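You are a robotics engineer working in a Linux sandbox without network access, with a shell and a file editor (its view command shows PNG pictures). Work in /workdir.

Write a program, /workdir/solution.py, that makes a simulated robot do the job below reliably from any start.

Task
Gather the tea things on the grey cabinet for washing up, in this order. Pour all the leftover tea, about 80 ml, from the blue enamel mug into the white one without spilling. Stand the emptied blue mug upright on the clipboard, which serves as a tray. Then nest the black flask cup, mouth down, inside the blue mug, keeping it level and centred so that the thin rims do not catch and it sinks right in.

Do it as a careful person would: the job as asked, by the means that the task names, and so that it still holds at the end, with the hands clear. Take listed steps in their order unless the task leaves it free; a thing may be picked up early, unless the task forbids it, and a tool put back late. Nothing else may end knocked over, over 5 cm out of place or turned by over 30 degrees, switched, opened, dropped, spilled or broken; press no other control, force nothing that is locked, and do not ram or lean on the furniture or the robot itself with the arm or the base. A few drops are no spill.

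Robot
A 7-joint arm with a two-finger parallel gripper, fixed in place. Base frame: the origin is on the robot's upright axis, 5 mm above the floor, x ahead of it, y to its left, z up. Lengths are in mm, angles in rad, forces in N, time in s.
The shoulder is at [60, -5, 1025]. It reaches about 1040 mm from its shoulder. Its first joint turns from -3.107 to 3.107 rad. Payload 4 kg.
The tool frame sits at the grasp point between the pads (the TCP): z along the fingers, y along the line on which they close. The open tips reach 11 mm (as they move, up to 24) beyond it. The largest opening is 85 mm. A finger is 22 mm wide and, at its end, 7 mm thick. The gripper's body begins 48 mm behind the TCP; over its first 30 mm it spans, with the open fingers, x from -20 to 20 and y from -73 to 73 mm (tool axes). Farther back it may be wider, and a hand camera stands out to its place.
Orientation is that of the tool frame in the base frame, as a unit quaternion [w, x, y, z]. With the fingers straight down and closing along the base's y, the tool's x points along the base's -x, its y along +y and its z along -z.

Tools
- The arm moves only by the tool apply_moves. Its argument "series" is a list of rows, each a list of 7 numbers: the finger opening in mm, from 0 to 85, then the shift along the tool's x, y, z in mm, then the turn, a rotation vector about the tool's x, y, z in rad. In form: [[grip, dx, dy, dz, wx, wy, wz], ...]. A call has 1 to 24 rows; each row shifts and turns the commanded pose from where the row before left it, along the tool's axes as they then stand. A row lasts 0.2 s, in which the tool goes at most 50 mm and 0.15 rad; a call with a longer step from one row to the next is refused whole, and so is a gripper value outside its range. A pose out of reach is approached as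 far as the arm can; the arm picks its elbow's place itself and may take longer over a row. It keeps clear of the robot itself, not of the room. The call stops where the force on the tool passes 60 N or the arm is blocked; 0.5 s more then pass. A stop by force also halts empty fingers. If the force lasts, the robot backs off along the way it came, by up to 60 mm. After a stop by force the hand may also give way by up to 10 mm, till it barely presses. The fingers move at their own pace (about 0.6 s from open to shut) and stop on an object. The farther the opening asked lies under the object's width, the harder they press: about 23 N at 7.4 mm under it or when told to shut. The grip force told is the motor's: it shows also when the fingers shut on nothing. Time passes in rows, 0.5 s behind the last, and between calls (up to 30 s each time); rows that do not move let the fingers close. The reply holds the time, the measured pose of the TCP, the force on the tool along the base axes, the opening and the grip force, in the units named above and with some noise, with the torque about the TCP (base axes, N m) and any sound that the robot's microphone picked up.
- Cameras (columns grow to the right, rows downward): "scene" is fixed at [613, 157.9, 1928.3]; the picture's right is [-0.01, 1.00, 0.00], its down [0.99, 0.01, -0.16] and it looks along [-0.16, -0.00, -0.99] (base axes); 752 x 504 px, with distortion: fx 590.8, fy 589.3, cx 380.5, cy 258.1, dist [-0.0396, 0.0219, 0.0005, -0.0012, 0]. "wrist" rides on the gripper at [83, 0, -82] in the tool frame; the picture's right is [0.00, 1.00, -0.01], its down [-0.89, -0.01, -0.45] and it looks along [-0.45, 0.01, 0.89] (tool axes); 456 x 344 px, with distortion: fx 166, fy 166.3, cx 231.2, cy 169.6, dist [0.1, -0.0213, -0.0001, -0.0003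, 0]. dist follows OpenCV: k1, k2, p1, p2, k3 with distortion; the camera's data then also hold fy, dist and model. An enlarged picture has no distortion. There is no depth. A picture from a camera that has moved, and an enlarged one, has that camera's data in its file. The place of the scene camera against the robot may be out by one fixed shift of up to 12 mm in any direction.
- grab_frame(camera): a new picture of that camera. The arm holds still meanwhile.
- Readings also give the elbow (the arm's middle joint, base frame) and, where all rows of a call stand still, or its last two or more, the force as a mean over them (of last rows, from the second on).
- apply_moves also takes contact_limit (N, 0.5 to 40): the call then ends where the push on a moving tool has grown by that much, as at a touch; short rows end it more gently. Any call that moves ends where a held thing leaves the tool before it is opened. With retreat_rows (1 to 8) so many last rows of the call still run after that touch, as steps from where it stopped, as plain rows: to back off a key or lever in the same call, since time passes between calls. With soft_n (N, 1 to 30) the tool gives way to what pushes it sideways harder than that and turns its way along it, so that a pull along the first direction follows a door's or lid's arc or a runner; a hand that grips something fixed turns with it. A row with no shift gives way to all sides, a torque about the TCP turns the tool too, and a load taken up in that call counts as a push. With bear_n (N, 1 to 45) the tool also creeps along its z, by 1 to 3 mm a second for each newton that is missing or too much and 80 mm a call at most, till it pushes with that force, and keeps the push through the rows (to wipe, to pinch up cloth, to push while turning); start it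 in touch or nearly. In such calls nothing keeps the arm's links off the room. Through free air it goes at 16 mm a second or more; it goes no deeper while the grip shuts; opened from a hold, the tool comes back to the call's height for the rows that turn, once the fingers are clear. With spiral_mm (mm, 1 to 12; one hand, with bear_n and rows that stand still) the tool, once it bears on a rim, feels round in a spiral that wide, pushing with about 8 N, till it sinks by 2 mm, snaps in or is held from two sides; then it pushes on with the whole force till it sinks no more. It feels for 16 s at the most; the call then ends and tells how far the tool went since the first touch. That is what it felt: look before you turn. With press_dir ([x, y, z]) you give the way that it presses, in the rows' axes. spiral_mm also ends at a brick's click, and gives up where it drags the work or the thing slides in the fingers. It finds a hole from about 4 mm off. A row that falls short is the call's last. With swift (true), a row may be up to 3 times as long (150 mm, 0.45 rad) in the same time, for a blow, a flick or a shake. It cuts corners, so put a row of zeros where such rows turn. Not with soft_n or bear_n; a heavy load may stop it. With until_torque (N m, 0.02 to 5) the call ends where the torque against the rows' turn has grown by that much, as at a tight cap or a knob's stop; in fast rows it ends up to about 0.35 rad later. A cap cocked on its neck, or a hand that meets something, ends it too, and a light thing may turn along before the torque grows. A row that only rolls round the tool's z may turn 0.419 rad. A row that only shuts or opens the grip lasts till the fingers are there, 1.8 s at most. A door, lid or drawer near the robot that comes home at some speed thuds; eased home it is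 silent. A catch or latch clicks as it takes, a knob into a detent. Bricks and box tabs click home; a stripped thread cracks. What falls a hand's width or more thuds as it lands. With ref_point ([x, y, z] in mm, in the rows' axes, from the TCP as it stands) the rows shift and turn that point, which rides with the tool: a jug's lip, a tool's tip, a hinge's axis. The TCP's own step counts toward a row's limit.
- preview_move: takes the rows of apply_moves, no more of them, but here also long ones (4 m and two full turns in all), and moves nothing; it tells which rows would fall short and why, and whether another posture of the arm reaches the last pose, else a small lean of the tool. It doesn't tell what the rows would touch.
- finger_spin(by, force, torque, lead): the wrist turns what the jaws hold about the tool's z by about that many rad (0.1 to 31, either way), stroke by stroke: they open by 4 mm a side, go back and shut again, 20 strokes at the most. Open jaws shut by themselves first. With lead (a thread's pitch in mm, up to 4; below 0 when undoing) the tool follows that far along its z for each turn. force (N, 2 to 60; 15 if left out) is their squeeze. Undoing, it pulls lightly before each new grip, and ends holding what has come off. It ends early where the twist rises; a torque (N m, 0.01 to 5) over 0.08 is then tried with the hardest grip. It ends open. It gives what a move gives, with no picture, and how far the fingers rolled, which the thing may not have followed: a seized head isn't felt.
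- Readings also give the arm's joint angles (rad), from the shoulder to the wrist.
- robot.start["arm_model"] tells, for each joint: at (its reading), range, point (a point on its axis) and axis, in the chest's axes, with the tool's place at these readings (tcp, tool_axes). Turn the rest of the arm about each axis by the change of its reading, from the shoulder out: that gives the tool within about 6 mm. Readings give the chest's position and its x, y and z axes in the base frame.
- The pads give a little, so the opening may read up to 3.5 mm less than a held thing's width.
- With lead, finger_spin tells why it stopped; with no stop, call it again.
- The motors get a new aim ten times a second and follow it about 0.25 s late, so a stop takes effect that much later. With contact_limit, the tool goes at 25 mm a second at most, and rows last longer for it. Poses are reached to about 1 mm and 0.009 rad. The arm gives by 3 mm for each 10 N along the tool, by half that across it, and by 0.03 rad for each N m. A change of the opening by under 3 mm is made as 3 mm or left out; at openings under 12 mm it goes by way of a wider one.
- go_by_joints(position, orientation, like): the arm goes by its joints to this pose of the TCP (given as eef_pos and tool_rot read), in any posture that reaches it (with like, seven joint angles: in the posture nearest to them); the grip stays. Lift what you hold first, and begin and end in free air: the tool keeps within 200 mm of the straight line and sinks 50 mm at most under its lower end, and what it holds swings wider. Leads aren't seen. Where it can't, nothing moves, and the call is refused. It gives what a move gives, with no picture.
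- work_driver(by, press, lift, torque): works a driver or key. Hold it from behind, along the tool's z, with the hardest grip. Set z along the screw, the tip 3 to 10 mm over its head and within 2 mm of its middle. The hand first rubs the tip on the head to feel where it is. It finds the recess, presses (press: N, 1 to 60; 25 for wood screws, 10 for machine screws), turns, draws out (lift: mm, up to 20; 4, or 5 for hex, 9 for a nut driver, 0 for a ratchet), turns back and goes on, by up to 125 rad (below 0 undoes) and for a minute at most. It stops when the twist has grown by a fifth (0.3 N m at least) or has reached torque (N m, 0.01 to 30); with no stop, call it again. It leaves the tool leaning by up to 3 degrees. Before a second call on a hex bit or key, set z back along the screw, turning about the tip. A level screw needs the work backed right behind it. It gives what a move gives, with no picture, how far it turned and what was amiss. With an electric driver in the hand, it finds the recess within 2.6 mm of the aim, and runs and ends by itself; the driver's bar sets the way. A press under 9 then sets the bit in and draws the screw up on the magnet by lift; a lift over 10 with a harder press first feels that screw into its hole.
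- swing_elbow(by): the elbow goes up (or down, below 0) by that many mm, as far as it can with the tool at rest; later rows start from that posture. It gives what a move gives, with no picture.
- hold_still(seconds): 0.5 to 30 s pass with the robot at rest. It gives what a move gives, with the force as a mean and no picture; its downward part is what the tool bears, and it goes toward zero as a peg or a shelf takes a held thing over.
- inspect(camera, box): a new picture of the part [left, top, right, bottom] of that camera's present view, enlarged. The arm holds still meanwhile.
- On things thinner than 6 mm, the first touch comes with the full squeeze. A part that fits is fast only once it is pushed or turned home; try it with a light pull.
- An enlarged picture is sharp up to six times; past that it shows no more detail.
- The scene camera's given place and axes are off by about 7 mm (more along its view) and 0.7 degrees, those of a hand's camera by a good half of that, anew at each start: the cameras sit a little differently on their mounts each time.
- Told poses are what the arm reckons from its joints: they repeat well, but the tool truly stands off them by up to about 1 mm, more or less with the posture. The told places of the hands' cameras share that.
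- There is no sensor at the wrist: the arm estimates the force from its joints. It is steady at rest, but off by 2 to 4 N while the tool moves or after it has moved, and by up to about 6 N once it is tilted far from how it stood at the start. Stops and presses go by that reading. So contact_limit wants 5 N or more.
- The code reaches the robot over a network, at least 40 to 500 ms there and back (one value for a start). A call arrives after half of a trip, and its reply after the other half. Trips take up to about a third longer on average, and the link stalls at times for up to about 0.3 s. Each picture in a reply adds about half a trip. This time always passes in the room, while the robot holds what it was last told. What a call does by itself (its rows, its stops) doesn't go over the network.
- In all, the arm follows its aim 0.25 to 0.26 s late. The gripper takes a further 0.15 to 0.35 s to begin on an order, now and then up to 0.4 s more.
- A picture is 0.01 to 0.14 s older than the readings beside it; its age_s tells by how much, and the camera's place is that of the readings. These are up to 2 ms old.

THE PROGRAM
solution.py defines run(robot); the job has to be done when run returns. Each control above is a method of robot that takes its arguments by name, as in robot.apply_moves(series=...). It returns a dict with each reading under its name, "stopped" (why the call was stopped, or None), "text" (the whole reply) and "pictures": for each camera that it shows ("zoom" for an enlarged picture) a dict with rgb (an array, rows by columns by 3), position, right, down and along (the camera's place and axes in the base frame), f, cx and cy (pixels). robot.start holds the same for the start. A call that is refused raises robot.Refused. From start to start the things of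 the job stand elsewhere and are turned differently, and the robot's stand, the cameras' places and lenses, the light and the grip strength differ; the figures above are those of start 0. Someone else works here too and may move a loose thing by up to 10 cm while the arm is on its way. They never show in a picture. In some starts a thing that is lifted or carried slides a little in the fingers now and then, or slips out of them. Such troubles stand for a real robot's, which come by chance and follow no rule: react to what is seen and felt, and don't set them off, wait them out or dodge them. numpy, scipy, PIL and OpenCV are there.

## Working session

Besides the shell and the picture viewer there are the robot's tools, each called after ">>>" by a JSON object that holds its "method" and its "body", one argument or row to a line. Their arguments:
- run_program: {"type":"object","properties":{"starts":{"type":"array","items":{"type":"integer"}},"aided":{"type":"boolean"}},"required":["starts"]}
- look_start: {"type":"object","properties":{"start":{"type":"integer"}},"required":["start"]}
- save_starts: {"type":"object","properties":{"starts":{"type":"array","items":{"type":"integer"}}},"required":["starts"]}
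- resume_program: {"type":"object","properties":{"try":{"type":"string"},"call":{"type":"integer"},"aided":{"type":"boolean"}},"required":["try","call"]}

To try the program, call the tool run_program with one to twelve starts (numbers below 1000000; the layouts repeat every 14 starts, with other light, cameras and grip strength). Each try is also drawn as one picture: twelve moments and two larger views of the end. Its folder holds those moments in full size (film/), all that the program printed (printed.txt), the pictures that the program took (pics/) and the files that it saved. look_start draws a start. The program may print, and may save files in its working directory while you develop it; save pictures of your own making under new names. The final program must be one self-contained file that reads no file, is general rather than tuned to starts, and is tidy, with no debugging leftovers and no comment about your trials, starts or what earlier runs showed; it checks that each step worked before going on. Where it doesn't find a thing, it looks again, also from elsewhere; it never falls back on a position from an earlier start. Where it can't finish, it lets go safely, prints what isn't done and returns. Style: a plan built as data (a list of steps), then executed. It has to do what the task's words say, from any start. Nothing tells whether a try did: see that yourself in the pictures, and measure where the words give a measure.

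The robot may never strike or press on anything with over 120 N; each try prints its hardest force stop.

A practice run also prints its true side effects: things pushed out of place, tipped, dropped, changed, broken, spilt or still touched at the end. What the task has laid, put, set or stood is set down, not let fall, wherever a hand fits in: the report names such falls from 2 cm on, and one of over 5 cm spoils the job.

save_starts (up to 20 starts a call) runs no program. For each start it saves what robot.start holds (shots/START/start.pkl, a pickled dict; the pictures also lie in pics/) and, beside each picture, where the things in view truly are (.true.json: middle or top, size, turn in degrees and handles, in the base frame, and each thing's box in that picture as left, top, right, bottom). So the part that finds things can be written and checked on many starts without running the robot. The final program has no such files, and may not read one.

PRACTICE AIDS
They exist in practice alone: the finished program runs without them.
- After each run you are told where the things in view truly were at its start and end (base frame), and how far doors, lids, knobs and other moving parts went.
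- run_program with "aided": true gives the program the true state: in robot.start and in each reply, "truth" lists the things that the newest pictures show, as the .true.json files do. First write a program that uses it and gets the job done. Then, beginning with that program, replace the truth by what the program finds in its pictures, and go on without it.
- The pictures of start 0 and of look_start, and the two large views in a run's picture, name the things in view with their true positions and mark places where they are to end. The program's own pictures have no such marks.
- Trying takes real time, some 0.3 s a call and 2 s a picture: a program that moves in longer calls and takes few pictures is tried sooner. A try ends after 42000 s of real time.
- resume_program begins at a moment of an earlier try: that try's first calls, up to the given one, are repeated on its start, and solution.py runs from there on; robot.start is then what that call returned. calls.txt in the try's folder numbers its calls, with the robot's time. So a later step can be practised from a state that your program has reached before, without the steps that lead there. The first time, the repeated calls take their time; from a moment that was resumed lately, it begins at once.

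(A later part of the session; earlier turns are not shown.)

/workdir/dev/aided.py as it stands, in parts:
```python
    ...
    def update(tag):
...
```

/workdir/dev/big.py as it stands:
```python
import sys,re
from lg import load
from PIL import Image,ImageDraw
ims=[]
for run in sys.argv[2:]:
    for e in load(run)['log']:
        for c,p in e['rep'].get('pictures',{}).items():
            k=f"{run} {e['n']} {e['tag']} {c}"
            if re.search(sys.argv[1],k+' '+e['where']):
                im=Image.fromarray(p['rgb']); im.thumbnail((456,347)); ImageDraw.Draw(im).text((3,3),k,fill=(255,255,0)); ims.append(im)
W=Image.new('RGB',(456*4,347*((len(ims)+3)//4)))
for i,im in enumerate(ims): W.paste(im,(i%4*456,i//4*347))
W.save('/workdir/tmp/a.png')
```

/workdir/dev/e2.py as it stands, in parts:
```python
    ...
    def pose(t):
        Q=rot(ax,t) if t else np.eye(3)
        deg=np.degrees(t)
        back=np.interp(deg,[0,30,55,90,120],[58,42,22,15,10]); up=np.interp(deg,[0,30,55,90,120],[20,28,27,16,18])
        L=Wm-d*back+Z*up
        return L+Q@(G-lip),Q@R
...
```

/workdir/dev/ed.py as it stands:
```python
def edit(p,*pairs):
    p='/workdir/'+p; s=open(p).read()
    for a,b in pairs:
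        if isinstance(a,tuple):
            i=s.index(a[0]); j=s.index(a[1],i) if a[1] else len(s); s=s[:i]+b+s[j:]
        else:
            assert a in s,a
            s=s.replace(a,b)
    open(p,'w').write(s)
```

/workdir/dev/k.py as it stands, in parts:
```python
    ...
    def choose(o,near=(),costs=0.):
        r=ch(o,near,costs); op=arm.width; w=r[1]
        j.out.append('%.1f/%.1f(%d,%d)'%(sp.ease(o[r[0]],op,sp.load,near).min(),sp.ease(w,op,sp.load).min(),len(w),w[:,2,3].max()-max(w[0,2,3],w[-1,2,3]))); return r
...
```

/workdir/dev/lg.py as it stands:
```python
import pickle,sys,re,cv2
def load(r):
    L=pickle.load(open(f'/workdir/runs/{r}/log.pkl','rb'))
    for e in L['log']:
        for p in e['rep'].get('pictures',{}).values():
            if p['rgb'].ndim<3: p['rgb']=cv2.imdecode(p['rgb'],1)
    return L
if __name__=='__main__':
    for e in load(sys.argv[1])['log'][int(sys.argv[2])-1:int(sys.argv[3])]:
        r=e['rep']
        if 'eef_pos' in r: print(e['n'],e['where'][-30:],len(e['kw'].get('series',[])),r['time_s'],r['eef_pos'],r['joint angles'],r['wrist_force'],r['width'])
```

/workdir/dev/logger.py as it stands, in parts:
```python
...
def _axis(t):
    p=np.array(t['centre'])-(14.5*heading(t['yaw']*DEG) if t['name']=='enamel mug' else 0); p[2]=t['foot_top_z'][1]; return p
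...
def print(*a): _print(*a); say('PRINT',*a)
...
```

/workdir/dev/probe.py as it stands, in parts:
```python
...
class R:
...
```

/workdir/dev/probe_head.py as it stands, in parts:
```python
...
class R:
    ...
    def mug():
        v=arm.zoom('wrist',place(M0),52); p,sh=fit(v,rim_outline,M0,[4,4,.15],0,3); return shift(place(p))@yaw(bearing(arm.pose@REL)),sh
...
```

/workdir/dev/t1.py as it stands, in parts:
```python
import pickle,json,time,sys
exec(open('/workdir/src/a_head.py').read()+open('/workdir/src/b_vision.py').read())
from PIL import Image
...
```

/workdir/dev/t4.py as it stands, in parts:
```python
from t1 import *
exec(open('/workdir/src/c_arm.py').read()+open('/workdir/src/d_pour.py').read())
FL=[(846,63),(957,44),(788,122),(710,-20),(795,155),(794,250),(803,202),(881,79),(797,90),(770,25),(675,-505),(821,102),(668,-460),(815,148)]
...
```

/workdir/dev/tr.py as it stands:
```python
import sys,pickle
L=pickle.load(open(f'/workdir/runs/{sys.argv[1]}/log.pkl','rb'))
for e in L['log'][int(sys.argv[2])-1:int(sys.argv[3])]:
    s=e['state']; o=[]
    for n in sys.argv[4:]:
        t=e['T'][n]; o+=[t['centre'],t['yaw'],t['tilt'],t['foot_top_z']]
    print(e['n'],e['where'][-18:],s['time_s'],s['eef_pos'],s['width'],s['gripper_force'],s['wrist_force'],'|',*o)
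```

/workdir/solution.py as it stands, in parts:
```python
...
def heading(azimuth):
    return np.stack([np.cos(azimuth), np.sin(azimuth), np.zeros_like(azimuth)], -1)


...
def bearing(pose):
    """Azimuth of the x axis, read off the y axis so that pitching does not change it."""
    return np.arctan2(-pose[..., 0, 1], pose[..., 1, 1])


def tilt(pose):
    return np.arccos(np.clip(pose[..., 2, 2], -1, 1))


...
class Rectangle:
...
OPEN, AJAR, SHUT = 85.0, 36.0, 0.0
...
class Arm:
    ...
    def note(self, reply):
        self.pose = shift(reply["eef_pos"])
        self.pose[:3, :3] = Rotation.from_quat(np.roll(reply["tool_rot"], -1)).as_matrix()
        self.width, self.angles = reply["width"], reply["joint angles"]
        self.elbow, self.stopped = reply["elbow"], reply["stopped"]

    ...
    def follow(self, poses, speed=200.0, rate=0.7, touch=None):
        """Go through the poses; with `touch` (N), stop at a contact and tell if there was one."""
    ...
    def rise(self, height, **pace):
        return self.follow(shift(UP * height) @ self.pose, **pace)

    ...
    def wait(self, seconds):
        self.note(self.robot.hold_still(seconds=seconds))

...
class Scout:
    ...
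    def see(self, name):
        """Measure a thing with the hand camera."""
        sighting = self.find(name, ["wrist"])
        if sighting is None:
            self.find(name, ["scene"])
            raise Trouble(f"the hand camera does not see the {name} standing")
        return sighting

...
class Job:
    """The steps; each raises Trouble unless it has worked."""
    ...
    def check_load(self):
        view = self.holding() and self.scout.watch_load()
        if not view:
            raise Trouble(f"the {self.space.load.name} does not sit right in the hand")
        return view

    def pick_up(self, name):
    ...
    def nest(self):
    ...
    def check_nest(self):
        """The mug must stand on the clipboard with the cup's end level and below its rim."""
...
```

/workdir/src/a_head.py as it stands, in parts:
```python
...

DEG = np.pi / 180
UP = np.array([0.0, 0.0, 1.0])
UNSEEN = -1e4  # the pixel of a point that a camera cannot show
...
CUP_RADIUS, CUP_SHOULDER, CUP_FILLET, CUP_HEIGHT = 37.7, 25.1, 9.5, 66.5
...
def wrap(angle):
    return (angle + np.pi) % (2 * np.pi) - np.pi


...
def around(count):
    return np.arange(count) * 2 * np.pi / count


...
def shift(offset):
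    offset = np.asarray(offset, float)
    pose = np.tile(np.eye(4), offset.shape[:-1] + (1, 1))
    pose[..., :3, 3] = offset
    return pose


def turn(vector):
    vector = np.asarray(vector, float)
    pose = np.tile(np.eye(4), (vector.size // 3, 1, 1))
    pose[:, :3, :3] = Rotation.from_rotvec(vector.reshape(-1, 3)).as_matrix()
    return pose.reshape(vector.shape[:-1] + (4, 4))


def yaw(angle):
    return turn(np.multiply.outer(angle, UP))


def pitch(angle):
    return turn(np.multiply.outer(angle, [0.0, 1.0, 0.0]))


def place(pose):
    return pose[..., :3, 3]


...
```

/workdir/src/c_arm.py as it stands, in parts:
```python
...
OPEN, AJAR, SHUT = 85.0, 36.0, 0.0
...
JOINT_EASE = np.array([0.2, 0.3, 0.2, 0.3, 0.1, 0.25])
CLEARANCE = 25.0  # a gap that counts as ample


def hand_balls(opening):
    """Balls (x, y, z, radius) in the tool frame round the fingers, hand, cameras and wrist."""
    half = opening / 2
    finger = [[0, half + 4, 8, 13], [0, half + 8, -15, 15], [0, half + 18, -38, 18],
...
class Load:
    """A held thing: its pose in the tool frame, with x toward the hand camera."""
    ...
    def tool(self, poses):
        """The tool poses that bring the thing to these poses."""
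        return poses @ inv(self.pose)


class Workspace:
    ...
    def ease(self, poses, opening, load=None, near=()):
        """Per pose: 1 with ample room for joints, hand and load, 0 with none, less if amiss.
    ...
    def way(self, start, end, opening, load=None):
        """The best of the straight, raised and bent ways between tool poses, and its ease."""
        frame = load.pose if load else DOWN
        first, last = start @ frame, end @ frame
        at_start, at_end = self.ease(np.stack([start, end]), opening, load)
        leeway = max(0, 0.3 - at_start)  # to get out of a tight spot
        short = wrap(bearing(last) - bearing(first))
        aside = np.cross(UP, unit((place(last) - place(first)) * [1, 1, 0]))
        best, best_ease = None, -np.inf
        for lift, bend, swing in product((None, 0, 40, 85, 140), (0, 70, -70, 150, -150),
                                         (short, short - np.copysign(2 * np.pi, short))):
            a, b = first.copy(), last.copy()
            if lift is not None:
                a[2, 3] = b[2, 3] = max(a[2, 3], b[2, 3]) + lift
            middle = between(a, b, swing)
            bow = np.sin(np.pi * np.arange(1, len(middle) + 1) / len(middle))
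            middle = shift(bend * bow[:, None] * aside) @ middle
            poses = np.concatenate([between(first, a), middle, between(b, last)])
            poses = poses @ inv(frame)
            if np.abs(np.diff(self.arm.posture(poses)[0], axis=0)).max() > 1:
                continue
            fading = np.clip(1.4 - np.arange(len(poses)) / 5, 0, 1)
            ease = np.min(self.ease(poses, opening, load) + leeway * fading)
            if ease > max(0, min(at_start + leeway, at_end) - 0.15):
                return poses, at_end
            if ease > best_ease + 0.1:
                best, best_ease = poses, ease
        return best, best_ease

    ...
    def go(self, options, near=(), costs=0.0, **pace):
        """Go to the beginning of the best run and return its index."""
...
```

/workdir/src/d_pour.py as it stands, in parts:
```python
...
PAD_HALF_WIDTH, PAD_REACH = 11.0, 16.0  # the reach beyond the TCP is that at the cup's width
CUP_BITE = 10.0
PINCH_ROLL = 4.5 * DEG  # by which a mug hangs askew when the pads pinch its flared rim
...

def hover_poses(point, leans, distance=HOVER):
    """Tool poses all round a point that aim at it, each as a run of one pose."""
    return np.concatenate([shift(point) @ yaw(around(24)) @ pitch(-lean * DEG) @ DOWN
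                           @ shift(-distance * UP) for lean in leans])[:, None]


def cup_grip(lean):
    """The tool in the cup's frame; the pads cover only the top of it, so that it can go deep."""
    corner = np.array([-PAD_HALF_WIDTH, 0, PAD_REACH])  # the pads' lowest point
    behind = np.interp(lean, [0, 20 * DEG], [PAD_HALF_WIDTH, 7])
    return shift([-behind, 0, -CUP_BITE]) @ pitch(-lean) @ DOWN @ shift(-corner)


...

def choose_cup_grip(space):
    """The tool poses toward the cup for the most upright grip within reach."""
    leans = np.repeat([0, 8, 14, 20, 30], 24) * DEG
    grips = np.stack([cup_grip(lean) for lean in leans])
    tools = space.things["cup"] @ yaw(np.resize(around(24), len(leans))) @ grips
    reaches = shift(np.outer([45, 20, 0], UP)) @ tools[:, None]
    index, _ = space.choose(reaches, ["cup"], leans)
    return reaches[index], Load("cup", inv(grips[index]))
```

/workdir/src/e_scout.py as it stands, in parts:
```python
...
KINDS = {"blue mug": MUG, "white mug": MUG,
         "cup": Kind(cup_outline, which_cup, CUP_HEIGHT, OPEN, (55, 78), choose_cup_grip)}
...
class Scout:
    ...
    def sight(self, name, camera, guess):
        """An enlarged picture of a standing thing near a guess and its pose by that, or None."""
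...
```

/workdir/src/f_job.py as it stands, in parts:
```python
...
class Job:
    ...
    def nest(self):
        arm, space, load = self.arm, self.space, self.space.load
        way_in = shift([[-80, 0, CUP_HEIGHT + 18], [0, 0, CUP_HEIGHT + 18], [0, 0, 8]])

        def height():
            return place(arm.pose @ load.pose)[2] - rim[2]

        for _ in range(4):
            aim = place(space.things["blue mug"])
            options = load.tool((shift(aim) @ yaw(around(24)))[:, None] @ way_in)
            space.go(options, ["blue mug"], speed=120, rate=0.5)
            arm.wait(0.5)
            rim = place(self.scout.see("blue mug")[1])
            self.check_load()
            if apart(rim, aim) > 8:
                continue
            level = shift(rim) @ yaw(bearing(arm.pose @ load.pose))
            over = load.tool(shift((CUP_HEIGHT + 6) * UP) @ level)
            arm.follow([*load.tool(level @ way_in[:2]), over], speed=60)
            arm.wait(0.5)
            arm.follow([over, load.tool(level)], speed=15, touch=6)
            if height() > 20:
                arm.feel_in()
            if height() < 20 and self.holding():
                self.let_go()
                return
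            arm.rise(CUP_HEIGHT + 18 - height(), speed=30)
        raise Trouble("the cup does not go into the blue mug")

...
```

```bash
cd /workdir/dev && python3 - <<'E'
from ed import edit
edit('src/c_arm.py',
("""        for lift, bend, swing in product((None, 0, 40, 85, 140), (0, 70, -70, 150, -150),
                                         (short, short - np.copysign(2 * np.pi, short))):
""","""        for (lift, bend, twirl), swing in product(DETOURS, (short, short - np.copysign(TAU, short))):
"""),
("""            middle = shift(bend * bow[:, None] * aside) @ middle
""","""            middle = shift(bend * bow[:, None] * aside) @ middle
            middle[:, :3, :3] = (yaw(twirl * bow) @ middle)[:, :3, :3]
"""),
("""CLEARANCE = 25.0  # a gap that counts as ample
""","""CLEARANCE = 25.0  # a gap that counts as ample

# Shapes of a way, simplest first: its lift over the higher end, its bend aside, its extra turn.
DETOURS = [(lift, bend, twirl) for twirl in (0, 0.8, -0.8) for lift in (None, 0, 40, 85, 140)
           for bend in (0, 70, -70, 150, -150, 240, -240)]
"""))
edit('src/a_head.py',("DEG = np.pi / 180\n","DEG, TAU = np.pi / 180, 2 * np.pi\n"),("% (2 * np.pi)","% TAU"),("* 2 * np.pi / count","* TAU / count"))
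edit('src/d_pour.py',("CUP_BITE = 10.0","CUP_BITE = 23.0  # the pads reach past the cup's rounded shoulder"),
("the pads cover only the top of it","the pads cover only its upper part"),
("def hover_poses","""WAY_IN = shift([[-80, 0, CUP_HEIGHT + 18], [0, 0, CUP_HEIGHT + 18], [0, 0, CUP_BITE]])  # from the rim


def hover_poses"""),("yet\n\n\nWAY_IN","yet\nWAY_IN"),
(('def choose_cup_grip',None),'''def nest_poses(space):
    """From all sides, the cup's poses on its way into the blue mug."""
    return (shift(place(space.things["blue mug"])) @ yaw(around(24)))[:, None] @ WAY_IN


def choose_cup_grip(space):
    """The tool poses toward the cup for the most upright grip that reaches into the mug too."""
    leans = np.array([0, 8, 14, 20, 30]) * DEG
    grips = np.stack([cup_grip(lean) for lean in leans])
    slid = nest_poses(space)[:, 1] @ pitch(6 * DEG)  # as the hand would make up for a slide
    costs = leans - [space.ease(slid @ grip, OPEN, near=KINDS).max() for grip in grips]
    tools = np.concatenate(space.things["cup"] @ yaw(around(24)) @ grips[:, None])
    reaches = shift(np.outer([58, 30, 0], UP)) @ tools[:, None]
    index, _ = space.choose(reaches, ["cup"], np.repeat(costs, 24))
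    return reaches[index], Load("cup", inv(grips[index // 24]))


'''))
edit('src/f_job.py',("""        way_in = shift([[-80, 0, CUP_HEIGHT + 18], [0, 0, CUP_HEIGHT + 18], [0, 0, 8]])
""",""),("""            options = load.tool((shift(aim) @ yaw(around(24)))[:, None] @ way_in)
            space.go(options, ""","""            space.go(load.tool(nest_poses(space)), """),("way_in","WAY_IN"),("height() > 20","height() > CUP_BITE + 8"),("height() < 20","height() < CUP_BITE + 8"))
E
(python3 k.py 0 > ../tmp/k0 2>&1 & python3 k.py 1 cup > ../tmp/k1 2>&1; wait; cat ../tmp/k0 ../tmp/k1 | cut -c1-170); cat mkprobe.py probe_head.py | head -40
```

```text
28 0  ok 1.0/0.6(28,0) |B (17,0) (25,0) lean30|P 1.0/0.9(26,74) |S (31,27) (3,0) |C (25,0) (8,0) (8,0) lean0|N 1.0/0.7(23,0) (35,0) 6s
29 0  ok 1.0/0.6(36,0) |B (21,0) (14,0) lean30|P 0.3/1.0(18,0) |S (39,0) (3,0) |C (51,0) (4,0) (4,0) lean14|N 1.0/0.6(28,0) (24,0) 2s
30 0  ok 1.0/0.6(24,0) |B 1.0/0.9(66,0) (20,0) lean40|P 1.0/0.9(24,0) |S 1.0/0.8(35,0) (3,0) |C (21,0) (8,0) (8,0) lean0|N 1.0/0.6(16,0) (32,0) 4s
31 0  ok 1.0/0.6(24,0) |B (21,0) 0.9/0.8(54,0) lean40|P 0.5/0.4(35,42) |S 1.0/0.5(42,0) (3,0) |C (50,0) (7,0) (7,0) lean0|N 1.0/0.6(30,0) (54,0) 4s
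32 0  ok 1.0/0.6(20,0) |B (21,0) 1.0/0.9(56,0) lean30|P (21,0) |S (26,0) (3,0) |C (24,0) (9,0) (9,0) lean0|N 1.0/0.7(31,0) 0.8/0.8(24,0) 3s
33 0  ok 1.0/0.6(27,0) |B (21,0) 1.0/0.8(62,0) lean30|P (12,0) |S (20,0) (3,0) |C (17,0) (7,0) (7,0) lean14|N 1.0/0.6(22,0) (13,0) 3s
34 0  ok 1.0/0.5(35,0) |B (21,0) (40,0) lean30|P (6,0) |S (22,0) (3,0) |C (22,0) (9,0) (9,0) lean0|N 1.0/0.7(29,0) (16,0) 2s
35 0  ok 0.6/0.6(7,0) 1.0/0.6(25,0) |B (17,0) (68,0) lean30|P (10,0) |S 1.0/0.9(26,0) (3,0) |C (20,0) (9,0) (9,0) lean0|N 1.0/0.7(28,0) (24,0) 2s
36 0  ok 1.0/0.6(21,0) |B (17,0) (62,0) lean30|P (18,0) |S (48,71) (3,0) |C (21,0) (5,0) (5,0) lean8|N 1.0/0.6(14,0) (33,0) 3s
37 0  ok 1.0/0.6(20,0) |B (17,0) 0.7/0.6(47,0) lean40|P 1.0/0.5(26,0) |S (36,0) (3,0) |C (39,0) (7,0) (7,0) lean0|N 1.0/0.6(20,0) (35,0) 5s
38 0  ok 0.6/0.6(7,0) 1.0/0.6(20,0) |B (21,0) (24,0) lean30|P (12,0) |S (27,0) (3,0) |C (40,0) (17,0) (17,0) lean8|N 1.0/0.7(34,0) (40,0) 2s
39 0  ok 0.6/0.6(7,0) 1.0/0.6(29,0) |B (17,0) (70,0) lean40|P 0.6/0.5(12,0) |S 1.0/0.6(33,26) (3,0) |C (21,0) (9,0) (9,0) lean0|N 1.0/0.7(30,0) (20,0) 2s
40 0  ok 1.0/0.6(31,0) |B (17,0) (69,0) lean30|P (10,0) |S (24,0) (3,0) |C (22,0) 0.9/0.9(4,0) 0.9/0.9(4,0) lean14|N 1.0/0.7(30,0) (24,0) 3s
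41 0  ok 1.0/0.6(33,0) |B (17,0) (22,0) lean30|P (20,0) |S 1.0/0.7(47,70) (3,0) |C (40,0) (8,0) (8,0) lean0|N 1.0/0.6(21,0) (35,0) 7s
28 1 cup ok 1.0/0.6(28,0) |B (17,0) (18,0) lean30|P (16,0) |S (27,0) (3,0) |C (25,0) (6,0) (6,0) lean8|N 1.0/0.6(25,0) (22,0) 3s
29 1 cup ok 1.0/0.6(36,0) |B (21,0) (63,0) lean30|P 0.9/1.0(10,0) |S (26,0) (3,0) |C (29,0) (5,0) (5,0) lean30|N 1.0/0.7(37,0) (5,0) 2s
30 1 cup ok 1.0/0.6(24,0) |B 1.0/0.9(66,0) (14,0) lean30|P (22,0) |S (44,71) (3,0) |C (25,0) (8,0) (8,0) lean0|N 1.0/0.7(21,0) (32,0) 2s
31 1 cup ok 1.0/0.6(24,0) |B (21,0) 0.9/0.9(52,0) lean30|P 0.9/0.5(39,42) |S 1.0/0.5(43,0) (3,0) |C (48,0) 0.9/0.9(7,0) 0.9/0.9(7,0) lean0|N 1.0/0.6(30,0) (54,0) 5s
32 1 cup ok 1.0/0.6(20,0) |B (21,0) 1.0/0.9(56,0) lean30|P (21,0) |S (26,0) (3,0) |C (28,0) (9,0) (9,0) lean0|N 1.0/0.7(36,0) 0.8/0.8(20,0) 3s
33 1 cup ok 1.0/0.6(27,0) |B (21,0) 1.0/0.8(62,0) lean30|P 0.7/1.0(10,0) |S (20,0) (3,0) |C (17,0) (10,0) (10,0) lean14|N 1.0/0.6(21,0) (6,0) 3s
34 1 cup ok 1.0/0.5(35,0) |B (21,0) (40,0) lean30|P (6,0) |S (22,0) (3,0) |C (22,0) (5,0) (5,0) lean8|N 1.0/0.6(23,0) (7,0) 3s
35 1 cup ok 0.6/0.6(7,0) 1.0/0.6(25,0) |B (17,0) (68,0) lean30|P (10,0) |S (26,0) (3,0) |C (26,0) (8,0) (8,0) lean14|N 1.0/0.6(30,0) (6,0) 4s
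36 1 cup ok 1.0/0.6(21,0) |B (17,0) (62,0) lean30|P (18,0) |S (48,71) (3,0) |C (29,0) (15,0) (15,0) lean14|N 1.0/0.6(24,0) (13,0) 4s
37 1 cup ok 1.0/0.6(20,0) |B (17,0) (63,0) lean30|P 1.0/0.7(15,29) |S 1.0/0.9(23,0) (3,0) |C (16,0) (7,0) (7,0) lean0|N 1.0/0.7(24,0) (20,0) 4s
38 1 cup ok 0.6/0.6(7,0) 1.0/0.6(20,0) |B (21,0) 1.0/0.9(33,0) lean30|P (23,0) |S (49,71) (3,0) |C (29,0) (8,0) (8,0) lean0|N 1.0/0.7(23,0) (20,0) 2s
39 1 cup ok 0.6/0.6(7,0) 1.0/0.6(29,0) |B (17,0) 1.0/0.9(66,0) lean40|P 0.7/1.0(21,74) |S (27,0) (3,0) |C (20,0) (9,0) (9,0) lean0|N 1.0/0.7(29,0) (24,0) 2s
40 1 cup ok 1.0/0.6(31,0) |B (17,0) (69,0) lean30|P (10,0) |S (24,0) (3,0) |C (24,0) (13,0) (13,0) lean8|N 1.0/0.7(24,0) (44,0) 2s
41 1 cup ok 1.0/0.6(33,0) |B (17,0) (22,0) lean30|P (20,0) |S 1.0/0.7(47,70) (3,0) |C (40,0) (4,0) (4,0) lean14|N 1.0/0.7(24,0) (31,0) 7s
import sys,base64,zlib
from fit0 import *
r=sys.argv[1]; L=load(r); T=L['start']['truth']; B=axis(T[0])
p,x,sh,md=fit(views(L,'look blue mug|pregrasp'),rim_outline,B,[8,8,8,0,0],1,reaches=(8,4,2,1,.8)); err=x[5:11]; print(err,place(p)-place(B),md)
K=np.array(T[2]['centre'])
M=min([axis(t) for t in views(L,'placed','wrist')[0].truth if t['name']=='enamel mug'],key=lambda p:apart(place(p),K))
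H=views(L,'held cup','wrist')[0]; t=[t for t in H.truth if t['name']=='flask cup'][0]
rel=np.linalg.inv(H.tool)@shift(np.array(t['centre'])+33.2*UP)@yaw(bearing(H.tool@np.diag([1.,-1,-1,1])))
s={k:v for k,v in L['start'].items() if k!='truth'}
s['pictures']={c:{k:(list(v.shape) if k=='rgb' else np.asarray(v).tolist()) for k,v in p.items()} for c,p in s['pictures'].items()}
src=''.join(open(f'/workdir/src/{f}.py').read() for f in('a_head','b_vision','c_arm','d_pour'))
open('/workdir/solution.py','w').write(src+f"\nS={s!r}\nERR=np.array({err.tolist()})\nM0=np.array({M.tolist()})\nREL=np.array({rel.tolist()})\n"+open('/workdir/dev/probe.py').read())
np.set_printoptions(precision=2,suppress=True,linewidth=200); inv=np.linalg.inv
class R:
    def __init__(s,r):
        s.r=r; s.start=S
        for p in S['pictures'].values(): p['rgb']=np.zeros(p['rgb'],np.uint8)
    def __getattr__(s,n):
        def f(**k):
            s.last=getattr(s.r,n)(**k); return s.last
        return f
def run(robot):
    rb=R(robot); arm=Arm(rb); arm.errors['wrist']=ERR; arm.grip=SHUT; arm.wait(.5)
    def cup(rel,tilts=.01):
        v=arm.zoom('wrist',place(arm.pose@rel)-UP*28,58); arm.pose=v.told@inv(arm.mount)
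        p,sh=fit(v,cup_outline,arm.pose@rel,3,tilts,3); return inv(arm.pose)@p,sh
    def mug():
        v=arm.zoom('wrist',place(M0),52); p,sh=fit(v,rim_outline,M0,[4,4,.15],0,3); return shift(place(p))@yaw(bearing(arm.pose@REL)),sh
    M,sh=mug(); rel,sh2=cup(REL); print('mug',place(M),sh,'cup',place(inv(REL)@rel),rotation(inv(REL)@rel)/DEG,sh2)
    short=arm.pose.copy()
    mouth=rel@shift(-CUP_HEIGHT*UP)
    def at(): d=inv(M)@arm.pose@mouth; return np.r_[place(d),rotation(d)[:2]/DEG]
```

```bash
cd /workdir/dev && cat > mkprobe.py <<'E'
"""mkprobe.py RUN CALL probe.py : solution.py that takes up the logged state and runs probe(job)."""
import sys,base64,pickle,glob,zlib,numpy as np
L=pickle.load(open(f'/workdir/runs/{sys.argv[1]}/log.pkl','rb')); e=dict(L['log'][int(sys.argv[2])-1]); e.pop('rep')
s=dict(L['start']); s['pictures']={c:dict(p,rgb=0*p['rgb']) for c,p in s['pictures'].items()}
blob=base64.b64encode(zlib.compress(pickle.dumps((s,e)))).decode()
src=''.join(open(f).read() for f in sorted(glob.glob('/workdir/src/[a-z]_*.py')))
open('/workdir/solution.py','w').write(src+open(sys.argv[3]).read()+f'''
def run(robot):
    import base64,zlib
    robot.start,e=pickle.loads(zlib.decompress(base64.b64decode({blob!r}))); robot.T=e['T']; robot.last=e['state']
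    j=Job(robot); j.arm.note(e['state']); j.arm.errors.update(e['errors']); sp=j.space
    sp.things=e['things']; sp.top=e['top']; sp.cabinet=Rectangle(*e['cab']); sp.paper=Rectangle(*e['paper']); sp.load=e['load'] and Load(*e['load'])
    j.arm.grip=SHUT if sp.load else OPEN; j.scout.doubt=14.
    probe(j)
'''+open('/workdir/dev/logger.py').read())
E
cat > p1.py <<'E'
def probe(j):
    arm,sp=j.arm,j.space
    j.pick_up('cup'); load=sp.load
    for off in [(0,0),(2,0),(0,2),(-2,0),(0,-2)]:
        sp.go(load.tool(nest_poses(sp)),['blue mug'],speed=120,rate=.5); arm.wait(.5)
        rim=place(j.scout.see('blue mug')[1]); j.check_load()
        level=shift(rim)@yaw(bearing(arm.pose@load.pose))
        def at(s): d=inv(level)@arm.pose@load.pose@shift(-CUP_HEIGHT*UP); print('  ',s,place(d),R.last['wrist_force'],arm.width,R.T['cup']['tilt'],R.T['blue mug']['tilt'],_axis(R.T['blue mug']))
        print(off,'rim',rim,'lean %.1f'%(180-tilt(load.pose)/DEG),place(load.pose))
        base=level@shift([*off,CUP_HEIGHT])
        arm.follow([*load.tool(level@WAY_IN[:2]),load.tool(shift(6*UP)@base)],speed=60); arm.wait(.5)
        arm.follow(load.tool(shift(-1*UP)@base),speed=15); at('top')
        Rm=arm.pose[:3,:3]
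        for c in range(4):
            k=np.arange(25); P=3*np.sin(k*np.pi/2)[:,None]*heading(k*np.pi/24+c)-UP*(k*2/24)[:,None]
            rows=np.column_stack([np.zeros(24),np.diff(P,axis=0)@Rm,np.zeros((24,3))])
            arm.note(R.apply_moves(series=rows.tolist())); at('cmd %d'%(-3-2*c))
        t=arm.follow(shift(-UP*30)@arm.pose,speed=15,touch=8); at('down %s'%t)
        arm.rise(CUP_HEIGHT+18-(place(arm.pose@load.pose)[2]-rim[2]),speed=30); at('out')
    j.nest(); j.check_nest()
E
python3 mkprobe.py 011_start5 75 p1.py
```

```text
(no output)
```

>>> {"method": "resume_program", "body": {
  "try": "011_start5",
  "call": 75,
  "aided": true
}}

```text
start 5: the program ran to its end; ended at 256 s after 55 calls; force stops 0; side effects: flask/cap is still touched; picture: runs/012_start5/film.png
truly, at the start (base frame, mm): enamel mug middle [481.0, 211.0, 931.0], turned 180.0 degrees; enamel mug middle [594.0, 125.0, 931.0], turned -146.0 degrees; clipboard middle [491.0, 501.0, 900.0], turned -125.0 degrees; flask cup middle [675.0, 375.0, 924.0], turned 106.0 degrees
truly, at the end (base frame, mm): enamel mug middle [475.0, 501.0, 936.0], turned -143.0 degrees; enamel mug middle [594.0, 125.0, 931.0], turned -146.0 degrees; clipboard middle [491.0, 501.0, 900.0], turned -125.0 degrees; flask cup middle [487.0, 509.0, 962.0], turned 88.0 degrees; vacuum flask middle [789.0, 253.0, 1018.0], turned -18.0 degrees
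(0, 0) rim [484.6 506.1 975.7] lean 14.2 [ 2.2 -0.3 -4.2]
   top [-0.  -0.4 -1.3] [1.8, 0.6, -0.1] 72.4 0 0 [484.5 506.  975. ]
   cmd -3 [ 0.7 -0.1 -3.5] [2.7, -0.1, 1.0] 72.4 0 0 [486.4 506.3 975. ]
   cmd -5 [ 0.7  0.  -6.4] [0.1, 1.8, 1.5] 72.4 0 0 [485.3 506.3 975. ]
   cmd -7 [-0.1  0.1 -8.6] [1.4, 1.9, 2.4] 72.4 0 0 [483.9 507.  975. ]
   cmd -9 [ 0.4 -0.6 -9.6] [0.4, 0.3, -0.3] 72.4 0 0 [483.9 505.2 975. ]
   down False [ -0.3  -0.9 -40.1] [0.7, 1.8, 0.7] 72.4 0 0 [483.9 505.2 975. ]
   out [-0.1 -0.2 18.2] [0.9, -0.6, -1.4] 72.4 0 0 [483.9 505.2 975. ]
(2, 0) rim [484.7 505.9 975.6] lean 14.4 [ 2.4 -0.1 -4.3]
   top [ 2.   0.9 -0.3] [1.2, 1.9, 1.6] 72.4 0 0 [483.9 505.2 976. ]
   cmd -3 [ 2.9  0.3 -3. ] [0.9, -0.9, 0.2] 72.4 0 0 [487.6 507.  975. ]
   cmd -5 [ 2.   0.5 -4.6] [2.2, 2.1, -1.3] 72.4 0 0 [486.8 506.8 975. ]
   cmd -7 [ 1.9  0.8 -7.6] [1.6, 0.9, 0.2] 72.4 0 0 [486.8 507.8 975. ]
   cmd -9 [ 2.3  0.8 -9.1] [0.3, 2.4, 0.7] 72.4 0 0 [485.8 506.8 975. ]
   down False [  2.2   0.8 -38.5] [3.0, 2.1, 1.4] 72.4 0 0 [485.8 506.8 975. ]
   out [ 1.6  1.  17.6] [1.1, 0.3, 0.3] 72.4 0 0 [485.8 506.8 975. ]
(0, 2) rim [486.7 507.1 975.5] lean 13.9 [ 1.5 -0.2 -4.6]
   top [0.5 2.7 5. ] [0.7, -1.3, 9.6] 72.0 1 1 [487.7 508.  977. ]
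   cmd -3 [1.1 2.5 4.8] [1.9, 0.6, 10.8] 72.0 1 0 [487.7 508.  976. ]
   cmd -5 [1.5 2.7 4.6] [0.5, -1.0, 11.2] 72.0 1 0 [487.6 508.2 976. ]
   cmd -7 [1.6 3.  4.5] [1.0, -1.6, 14.2] 72.0 1 0 [488.6 508.2 976. ]
   cmd -9 [1.7 3.2 4.3] [-0.6, -2.5, 17.1] 72.0 2 0 [488.6 509.2 976. ]
Traceback (most recent call last):
  File "solution.py", line 1362, in run
    try: _run(R)
         ~~~~^^^
  File "solution.py", line 1298, in run
    probe(j)
    ~~~~~^^^
  File "solution.py", line 1288, in probe
    t=arm.follow(shift(-UP*30)@arm.pose,speed=15,touch=8); at('down %s'%t)
  File "solution.py", line 520, in follow
    raise Trouble("the arm fell short of its aim")
<run_path>.Trouble: the arm fell short of its aim

cpu 10
[38 201s] TRUTH blue mug [470.0, 501.0, 936.0] -163.0 -> [474.0, 502.0, 935.0] -160.0 tilt 0 tcp [486.2, 505.9, 1034.2]
```

```bash
cd /workdir/dev; python3 tr.py 012_start5 42 55 cup 'blue mug'; python3 tr.py 012_start5 8 14 cup; cat ../runs/012_start5/notes.txt | grep -v PRINT | head -30;  python3 big.py 'watch_load|probe/see' 012_start5
```

```text
42 n/run/probe/follow 220.0 [485.7, 506.4, 998.7] 72.4 22.9 [3.0, 2.1, 1.4] | [487.0, 507.0, 969.0] 105.0 0 [936.0, 1002.0] [473.0, 500.0, 935.0] -152.0 0 [895.0, 975.0]
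43 /probe/rise/follow 222.6 [485.1, 506.6, 1054.8] 72.4 22.7 [1.1, 0.3, 0.3] | [487.0, 507.0, 1025.0] 105.0 0 [992.0, 1059.0] [473.0, 500.0, 935.0] -152.0 0 [895.0, 975.0]
44 un/probe/go/follow 224.1 [406.2, 526.8, 1055.7] 72.4 22.5 [1.7, 0.2, 0.5] | [408.0, 526.0, 1026.0] 90.0 0 [993.0, 1060.0] [473.0, 500.0, 935.0] -152.0 0 [895.0, 975.0]
45 run/run/probe/wait 225.2 [406.0, 526.6, 1055.8] 72.4 22.3 [0.9, -0.5, -1.2] | [408.0, 526.0, 1026.0] 90.0 0 [993.0, 1060.0] [473.0, 500.0, 935.0] -152.0 0 [895.0, 975.0]
46 nd/spot/sight/zoom 225.2 [406.0, 526.6, 1055.8] 72.4 22.3 [0.9, -0.5, -1.2] | [408.0, 526.0, 1026.0] 90.0 0 [993.0, 1060.0] [473.0, 500.0, 935.0] -152.0 0 [895.0, 975.0]
47 ad/watch_load/zoom 225.2 [406.0, 526.6, 1055.8] 72.4 22.3 [0.9, -0.5, -1.2] | [408.0, 526.0, 1027.0] 90.0 0 [993.0, 1060.0] [473.0, 500.0, 935.0] -152.0 0 [895.0, 975.0]
48 n/run/probe/follow 229.6 [487.4, 508.7, 1044.1] 72.0 21.4 [1.1, 0.5, 1.5] | [488.0, 509.0, 1006.0] 87.0 1 [972.0, 1040.0] [474.0, 500.0, 936.0] -151.0 0 [895.0, 976.0]
49 run/run/probe/wait 230.7 [487.2, 508.7, 1043.8] 72.0 21.5 [1.2, 0.4, 1.8] | [488.0, 509.0, 1006.0] 87.0 1 [972.0, 1040.0] [474.0, 500.0, 936.0] -151.0 0 [895.0, 976.0]
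50 n/run/probe/follow 231.8 [487.2, 508.8, 1042.2] 72.0 21.2 [0.7, -1.3, 9.6] | [488.0, 509.0, 1004.0] 88.0 1 [970.0, 1039.0] [475.0, 501.0, 936.0] -151.0 1 [895.0, 977.0]
51 ule>/run/run/probe 237.2 [487.7, 508.3, 1041.9] 72.0 21.6 [1.9, 0.6, 10.8] | [488.0, 509.0, 1004.0] 88.0 1 [970.0, 1038.0] [475.0, 501.0, 936.0] -151.0 0 [895.0, 976.0]
52 ule>/run/run/probe 242.6 [488.0, 508.2, 1041.7] 72.0 21.5 [0.5, -1.0, 11.2] | [488.0, 509.0, 1004.0] 88.0 1 [970.0, 1038.0] [475.0, 501.0, 936.0] -150.0 0 [895.0, 976.0]
53 ule>/run/run/probe 247.9 [488.2, 508.3, 1041.6] 72.0 21.6 [1.0, -1.6, 14.2] | [489.0, 509.0, 1004.0] 88.0 1 [970.0, 1038.0] [476.0, 501.0, 936.0] -150.0 0 [895.0, 976.0]
54 ule>/run/run/probe 253.3 [488.1, 508.3, 1041.4] 72.0 21.3 [-0.6, -2.5, 17.1] | [489.0, 509.0, 1004.0] 88.0 2 [969.0, 1038.0] [476.0, 502.0, 936.0] -150.0 0 [895.0, 976.0]
55 n/run/probe/follow 256.1 [486.3, 508.1, 997.7] 72.0 21.7 [1.6, 0.6, 0.1] | [487.0, 509.0, 962.0] 88.0 3 [926.0, 998.0] [475.0, 501.0, 936.0] -143.0 0 [895.0, 976.0]
8 /find/guesses/look 136.2 [673.7, 374.9, 1010.8] 85.2 0.1 [2.0, 0.8, -0.1] | [675.0, 375.0, 924.0] 106.0 0 [891.0, 958.0]
9 nd/spot/sight/zoom 136.2 [673.7, 374.9, 1010.8] 85.2 0.1 [2.0, 0.8, -0.1] | [675.0, 375.0, 924.0] 106.0 0 [891.0, 958.0]
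10 up/take_stock/look 136.2 [673.7, 374.9, 1010.8] 85.2 0.1 [2.0, 0.8, -0.1] | [675.0, 375.0, 924.0] 106.0 0 [891.0, 958.0]
11 up/take_stock/look 136.2 [673.7, 374.9, 1010.8] 85.2 0.1 [2.0, 0.8, -0.1] | [675.0, 375.0, 924.0] 106.0 0 [891.0, 958.0]
12 be/pick_up/fingers 139.2 [674.1, 374.6, 1011.7] 85.2 0.0 [-0.1, 0.9, -0.4] | [675.0, 375.0, 924.0] 106.0 0 [891.0, 958.0]
13 obe/pick_up/follow 142.2 [673.9, 374.2, 953.2] 85.2 0.0 [1.7, 3.0, 3.0] | [675.0, 375.0, 924.0] 106.0 0 [891.0, 958.0]
14 nd/spot/sight/zoom 142.2 [673.9, 374.2, 953.2] 85.2 0.0 [1.7, 3.0, 3.0] | [675.0, 375.0, 924.0] 106.0 0 [891.0, 958.0]
[2 135s] sight cup wrist 0.86  [675.9 374.  958.4] err [ 0.9 -1.   0.4]
[4 136s] sight cup wrist 0.83  [675.8 374.8 958. ] err [ 0.8 -0.2 -0. ]
[5 136s] sight blue mug scene 0.45 NO [483.4 511.3 968.3] err [-1.   5.3 -6.7]
[5 136s] sight blue mug wrist out of view
[7 136s] sight blue mug scene 0.46 NO [483.3 510.4 969.6] err [-1.2  4.4 -5.4]
[8 136s] sight blue mug wrist out of view
[9 136s] sight white mug scene 0.89  [607.7 133.  971.4] err [ 1.7 -0.1  0.4]
[11 136s] flask 23.4 23.4 [ 794.8  256.8 1146.4] [789.0, 253.0, 1018.0]
[14 142s] sight cup wrist 0.86  [675.4 375.  958.4] err [ 0.4 -0.   0.4]
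[17 146s] load 0.93  [ 1.5 -0.1 -4.3] lean 13.1 tilt 1.0 w 72.4 22.8 q3 -0.031
[20 153s] sight blue mug wrist 0.85  [484.6 506.1 975.7] err [0.2 0.1 0.7]
[21 153s] load 0.95  [ 2.2 -0.3 -4.2] lean 14.2 tilt 1.1 w 72.4 22.7 q3 -0.148
[33 189s] sight blue mug wrist 0.86  [484.7 505.9 975.6] err [0.8 0.7 0.6]
[34 189s] load 0.99  [ 2.4 -0.1 -4.3] lean 14.4 tilt 0.2 w 72.4 22.8 q3 -0.077
[38 201s] TRUTH blue mug [470.0, 501.0, 936.0] -163.0 -> [474.0, 502.0, 935.0] -160.0 tilt 0 tcp [486.2, 505.9, 1034.2]
[46 225s] sight blue mug wrist 0.86  [486.7 507.1 975.5] err [0.9 0.3 0.5]
[47 225s] load 0.98  [ 1.5 -0.2 -4.6] lean 13.9 tilt 0.5 w 72.4 22.3 q3 0.012
  File "solution.py", line 1362, in run
    try: _run(R)
         ~~~~^^^
  File "solution.py", line 1298, in run
    probe(j)
    ~~~~~^^^
  File "solution.py", line 1288, in probe
    t=arm.follow(shift(-UP*30)@arm.pose,speed=15,touch=8); at('down %s'%t)
  File "solution.py", line 520, in follow
    raise Trouble("the arm fell short of its aim")
<run_path>.Trouble: the arm fell short of its aim
```

View /workdir/runs/012_start5/film.png

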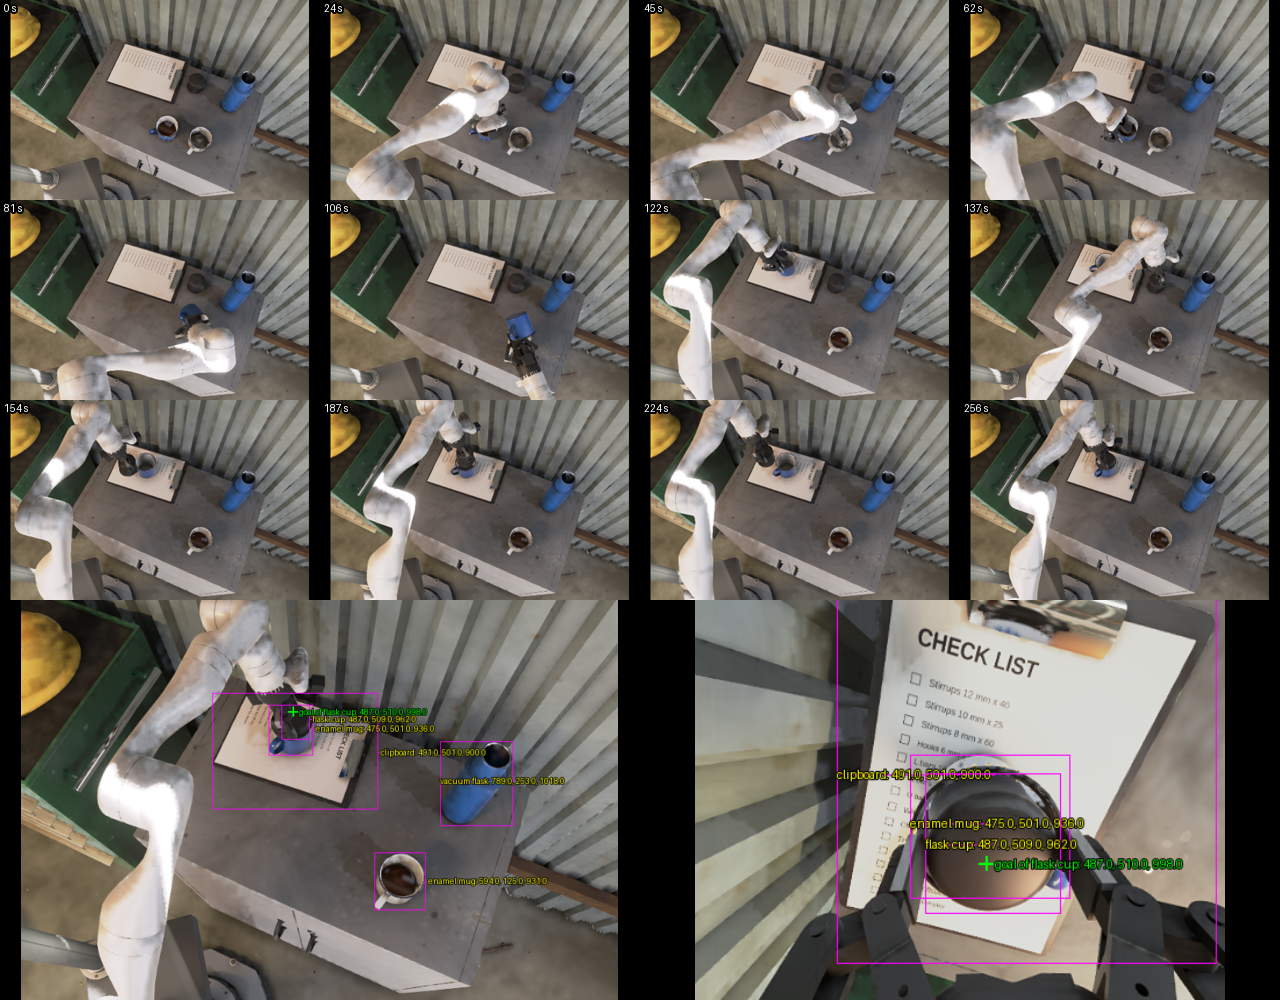

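```bash
cd /workdir/dev && cat > p1.py <<'E'
def probe(j):
    arm,sp=j.arm,j.space
    j.pick_up('cup'); load=sp.load
    sp.go(load.tool(nest_poses(sp)),['blue mug'],speed=120,rate=.5); b0=bearing(arm.pose@load.pose)
    for off in [(0,0),(2,0),(0,2),(-2,0),(0,-2),(2.5,2.5)]:
        arm.wait(.5)
        rim=place(j.scout.see('blue mug')[1])
        rel=R.T['cup']['yaw']-R.T['blue mug']['yaw']+(b0-bearing(arm.pose@load.pose))/DEG
        level=shift(rim)@yaw(b0+(12.86-rel%25.714)*DEG)
        arm.follow(load.tool(level@WAY_IN[:2]),speed=60); j.check_load(); j.scout.sight('blue mug','wrist',rim)
        def at(s): d=inv(level)@arm.pose@load.pose@shift(-CUP_HEIGHT*UP); print('  ',s,place(d),R.last['wrist_force'],arm.width,R.T['cup']['tilt'],R.T['blue mug']['tilt'],_axis(R.T['blue mug']),'%.1f'%((R.T['cup']['yaw']-R.T['blue mug']['yaw'])/25.714))
        print(off,'rim',rim,'lean %.1f'%(180-tilt(load.pose)/DEG),place(load.pose)); at('over')
        base=level@shift([*off,CUP_HEIGHT])
        P=[shift(h*UP)@base@yaw(.28*(-1)**i) for i,h in enumerate(np.arange(1,-10,-1.25))]
        t=arm.follow(load.tool(np.stack([shift(8*UP)@base]+P+[shift(-12*UP)@base])),speed=20,rate=.6,touch=8); at('twist %s'%t)
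        if not t: t=arm.rise(-25,speed=20,touch=8); at('down %s'%t)
        arm.rise(CUP_HEIGHT+18-(place(arm.pose@load.pose)[2]-rim[2]),speed=40)
        arm.follow(load.tool(level@WAY_IN[0]),speed=100)
    j.nest(); j.check_nest()
E
python3 mkprobe.py 011_start5 75 p1.py
```

```text
(no output)
```

>>> {"method": "resume_program", "body": {
  "try": "011_start5",
  "call": 75,
  "aided": true
}}

```text
start 5: the program ran to its end; ended at 276 s after 75 calls; force stops 0; side effects: none; picture: runs/013_start5/film.png
truly, at the start (base frame, mm): enamel mug middle [481.0, 211.0, 931.0], turned 180.0 degrees; enamel mug middle [594.0, 125.0, 931.0], turned -146.0 degrees; clipboard middle [491.0, 501.0, 900.0], turned -125.0 degrees; flask cup middle [675.0, 375.0, 924.0], turned 106.0 degrees
truly, at the end (base frame, mm): enamel mug middle [472.0, 508.0, 935.0], turned -176.0 degrees; enamel mug middle [594.0, 125.0, 931.0], turned -146.0 degrees; clipboard middle [491.0, 501.0, 900.0], turned -125.0 degrees; flask cup middle [486.0, 509.0, 932.0], turned 107.0 degrees; vacuum flask middle [789.0, 253.0, 1018.0], turned -18.0 degrees
(0, 0) rim [484.5 506.2 975.6] lean 12.9 [ 2.2 -0.  -4.5]
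   over [-0.2 -0.1 18.5] [0.4, 0.1, 2.3] 72.4 1 0 [484.5 506.  975. ] 11.5
   twist False [  0.3   0.2 -13.2] [1.7, 1.7, -0.2] 72.0 0 0 [483.5 506.  975. ] 11.4
   down False [  0.    0.1 -38.5] [1.5, 0.7, 1.9] 72.0 0 0 [483.5 506.  975. ] 11.4
(2, 0) rim [483.6 506.6 975.5] lean 12.0 [-0.3 -0.3 -2.7]
   over [-1.3  0.  16. ] [-0.3, -0.8, 0.1] 72.0 0 0 [483.5 506.  975. ] 11.5
   twist False [  2.7   0.2 -13. ] [1.1, -0.2, 3.8] 72.0 1 0 [485.4 507.3 975. ] 11.4
   down False [  2.9   0.5 -38. ] [0.7, 0.8, 0.5] 72.0 1 0 [484.4 507.3 976. ] 11.4
(0, 2) rim [485.2 507.1 975.2] lean 10.7 [-3.9 -0.2  2.9]
   over [-1.9 -1.  11.3] [0.2, 0.0, -0.2] 72.0 1 0 [484.4 507.3 975. ] 11.5
   twist False [  1.2   2.5 -10.9] [0.6, 1.5, 2.1] 71.2 2 0 [484.5 508.8 975. ] 11.6
   down False [  0.5   2.  -36.5] [0.0, 0.3, 1.6] 71.6 1 0 [485.5 508.8 975. ] 11.6
(-2, 0) rim [485.1 509.2 975.4] lean 10.8 [-4.8  0.  10. ]
   over [-0.3 -0.7 10.1] [0.8, 0.2, 0.4] 67.6 1 0 [484.5 508.8 975. ] 11.5
   twist False [ -1.9   0.6 -12.1] [0.3, 1.1, -0.2] 67.6 1 0 [482.5 508.3 975. ] 11.6
   down False [ -1.   -0.1 -36.3] [1.9, 0.7, 3.2] 67.6 1 0 [483.5 508.3 975. ] 11.6
(0, -2) rim [483.9 508.  975.3] lean 10.4 [-5.7 -0.  13.6]
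   over [ 0.7 -0.1 14.3] [1.1, 1.1, -0.2] 67.2 1 0 [483.5 508.3 975. ] 11.5
   twist False [ -0.1  -1.9 -11.6] [0.7, -0.3, 0.1] 67.2 1 0 [483.5 505.7 975. ] -2.5
   down False [  0.1  -2.1 -36.9] [0.5, 1.3, 2.5] 67.2 1 0 [484.5 505.7 976. ] -2.4
(2.5, 2.5) rim [484.4 505.5 975.3] lean 10.4 [-5.7 -0.  13.6]
   over [ 0.5 -0.4 17.1] [1.2, -0.2, -0.6] 67.2 1 0 [483.5 505.7 975. ] -2.5
Traceback (most recent call last):
  File "solution.py", line 1361, in run
    try: _run(R)
         ~~~~^^^
  File "solution.py", line 1297, in run
    probe(j)
    ~~~~~^^^
  File "solution.py", line 1285, in probe
    t=arm.follow(load.tool(np.stack([shift(8*UP)@base]+P+[shift(-12*UP)@base])),speed=20,rate=.6,touch=8); at('twist %s'%t)
  File "solution.py", line 517, in follow
    raise Trouble(f"the arm {self.stopped}")
<run_path>.Trouble: the arm stopped in row 16: the held thing left the tool; the commanded pose is now the measured one

cpu 19
[74 272s] TRUTH blue mug [469.0, 506.0, 935.0] 179.0 -> [471.0, 508.0, 935.0] -177.0 tilt 0 tcp [488.7, 509.7, 1053.8]
```

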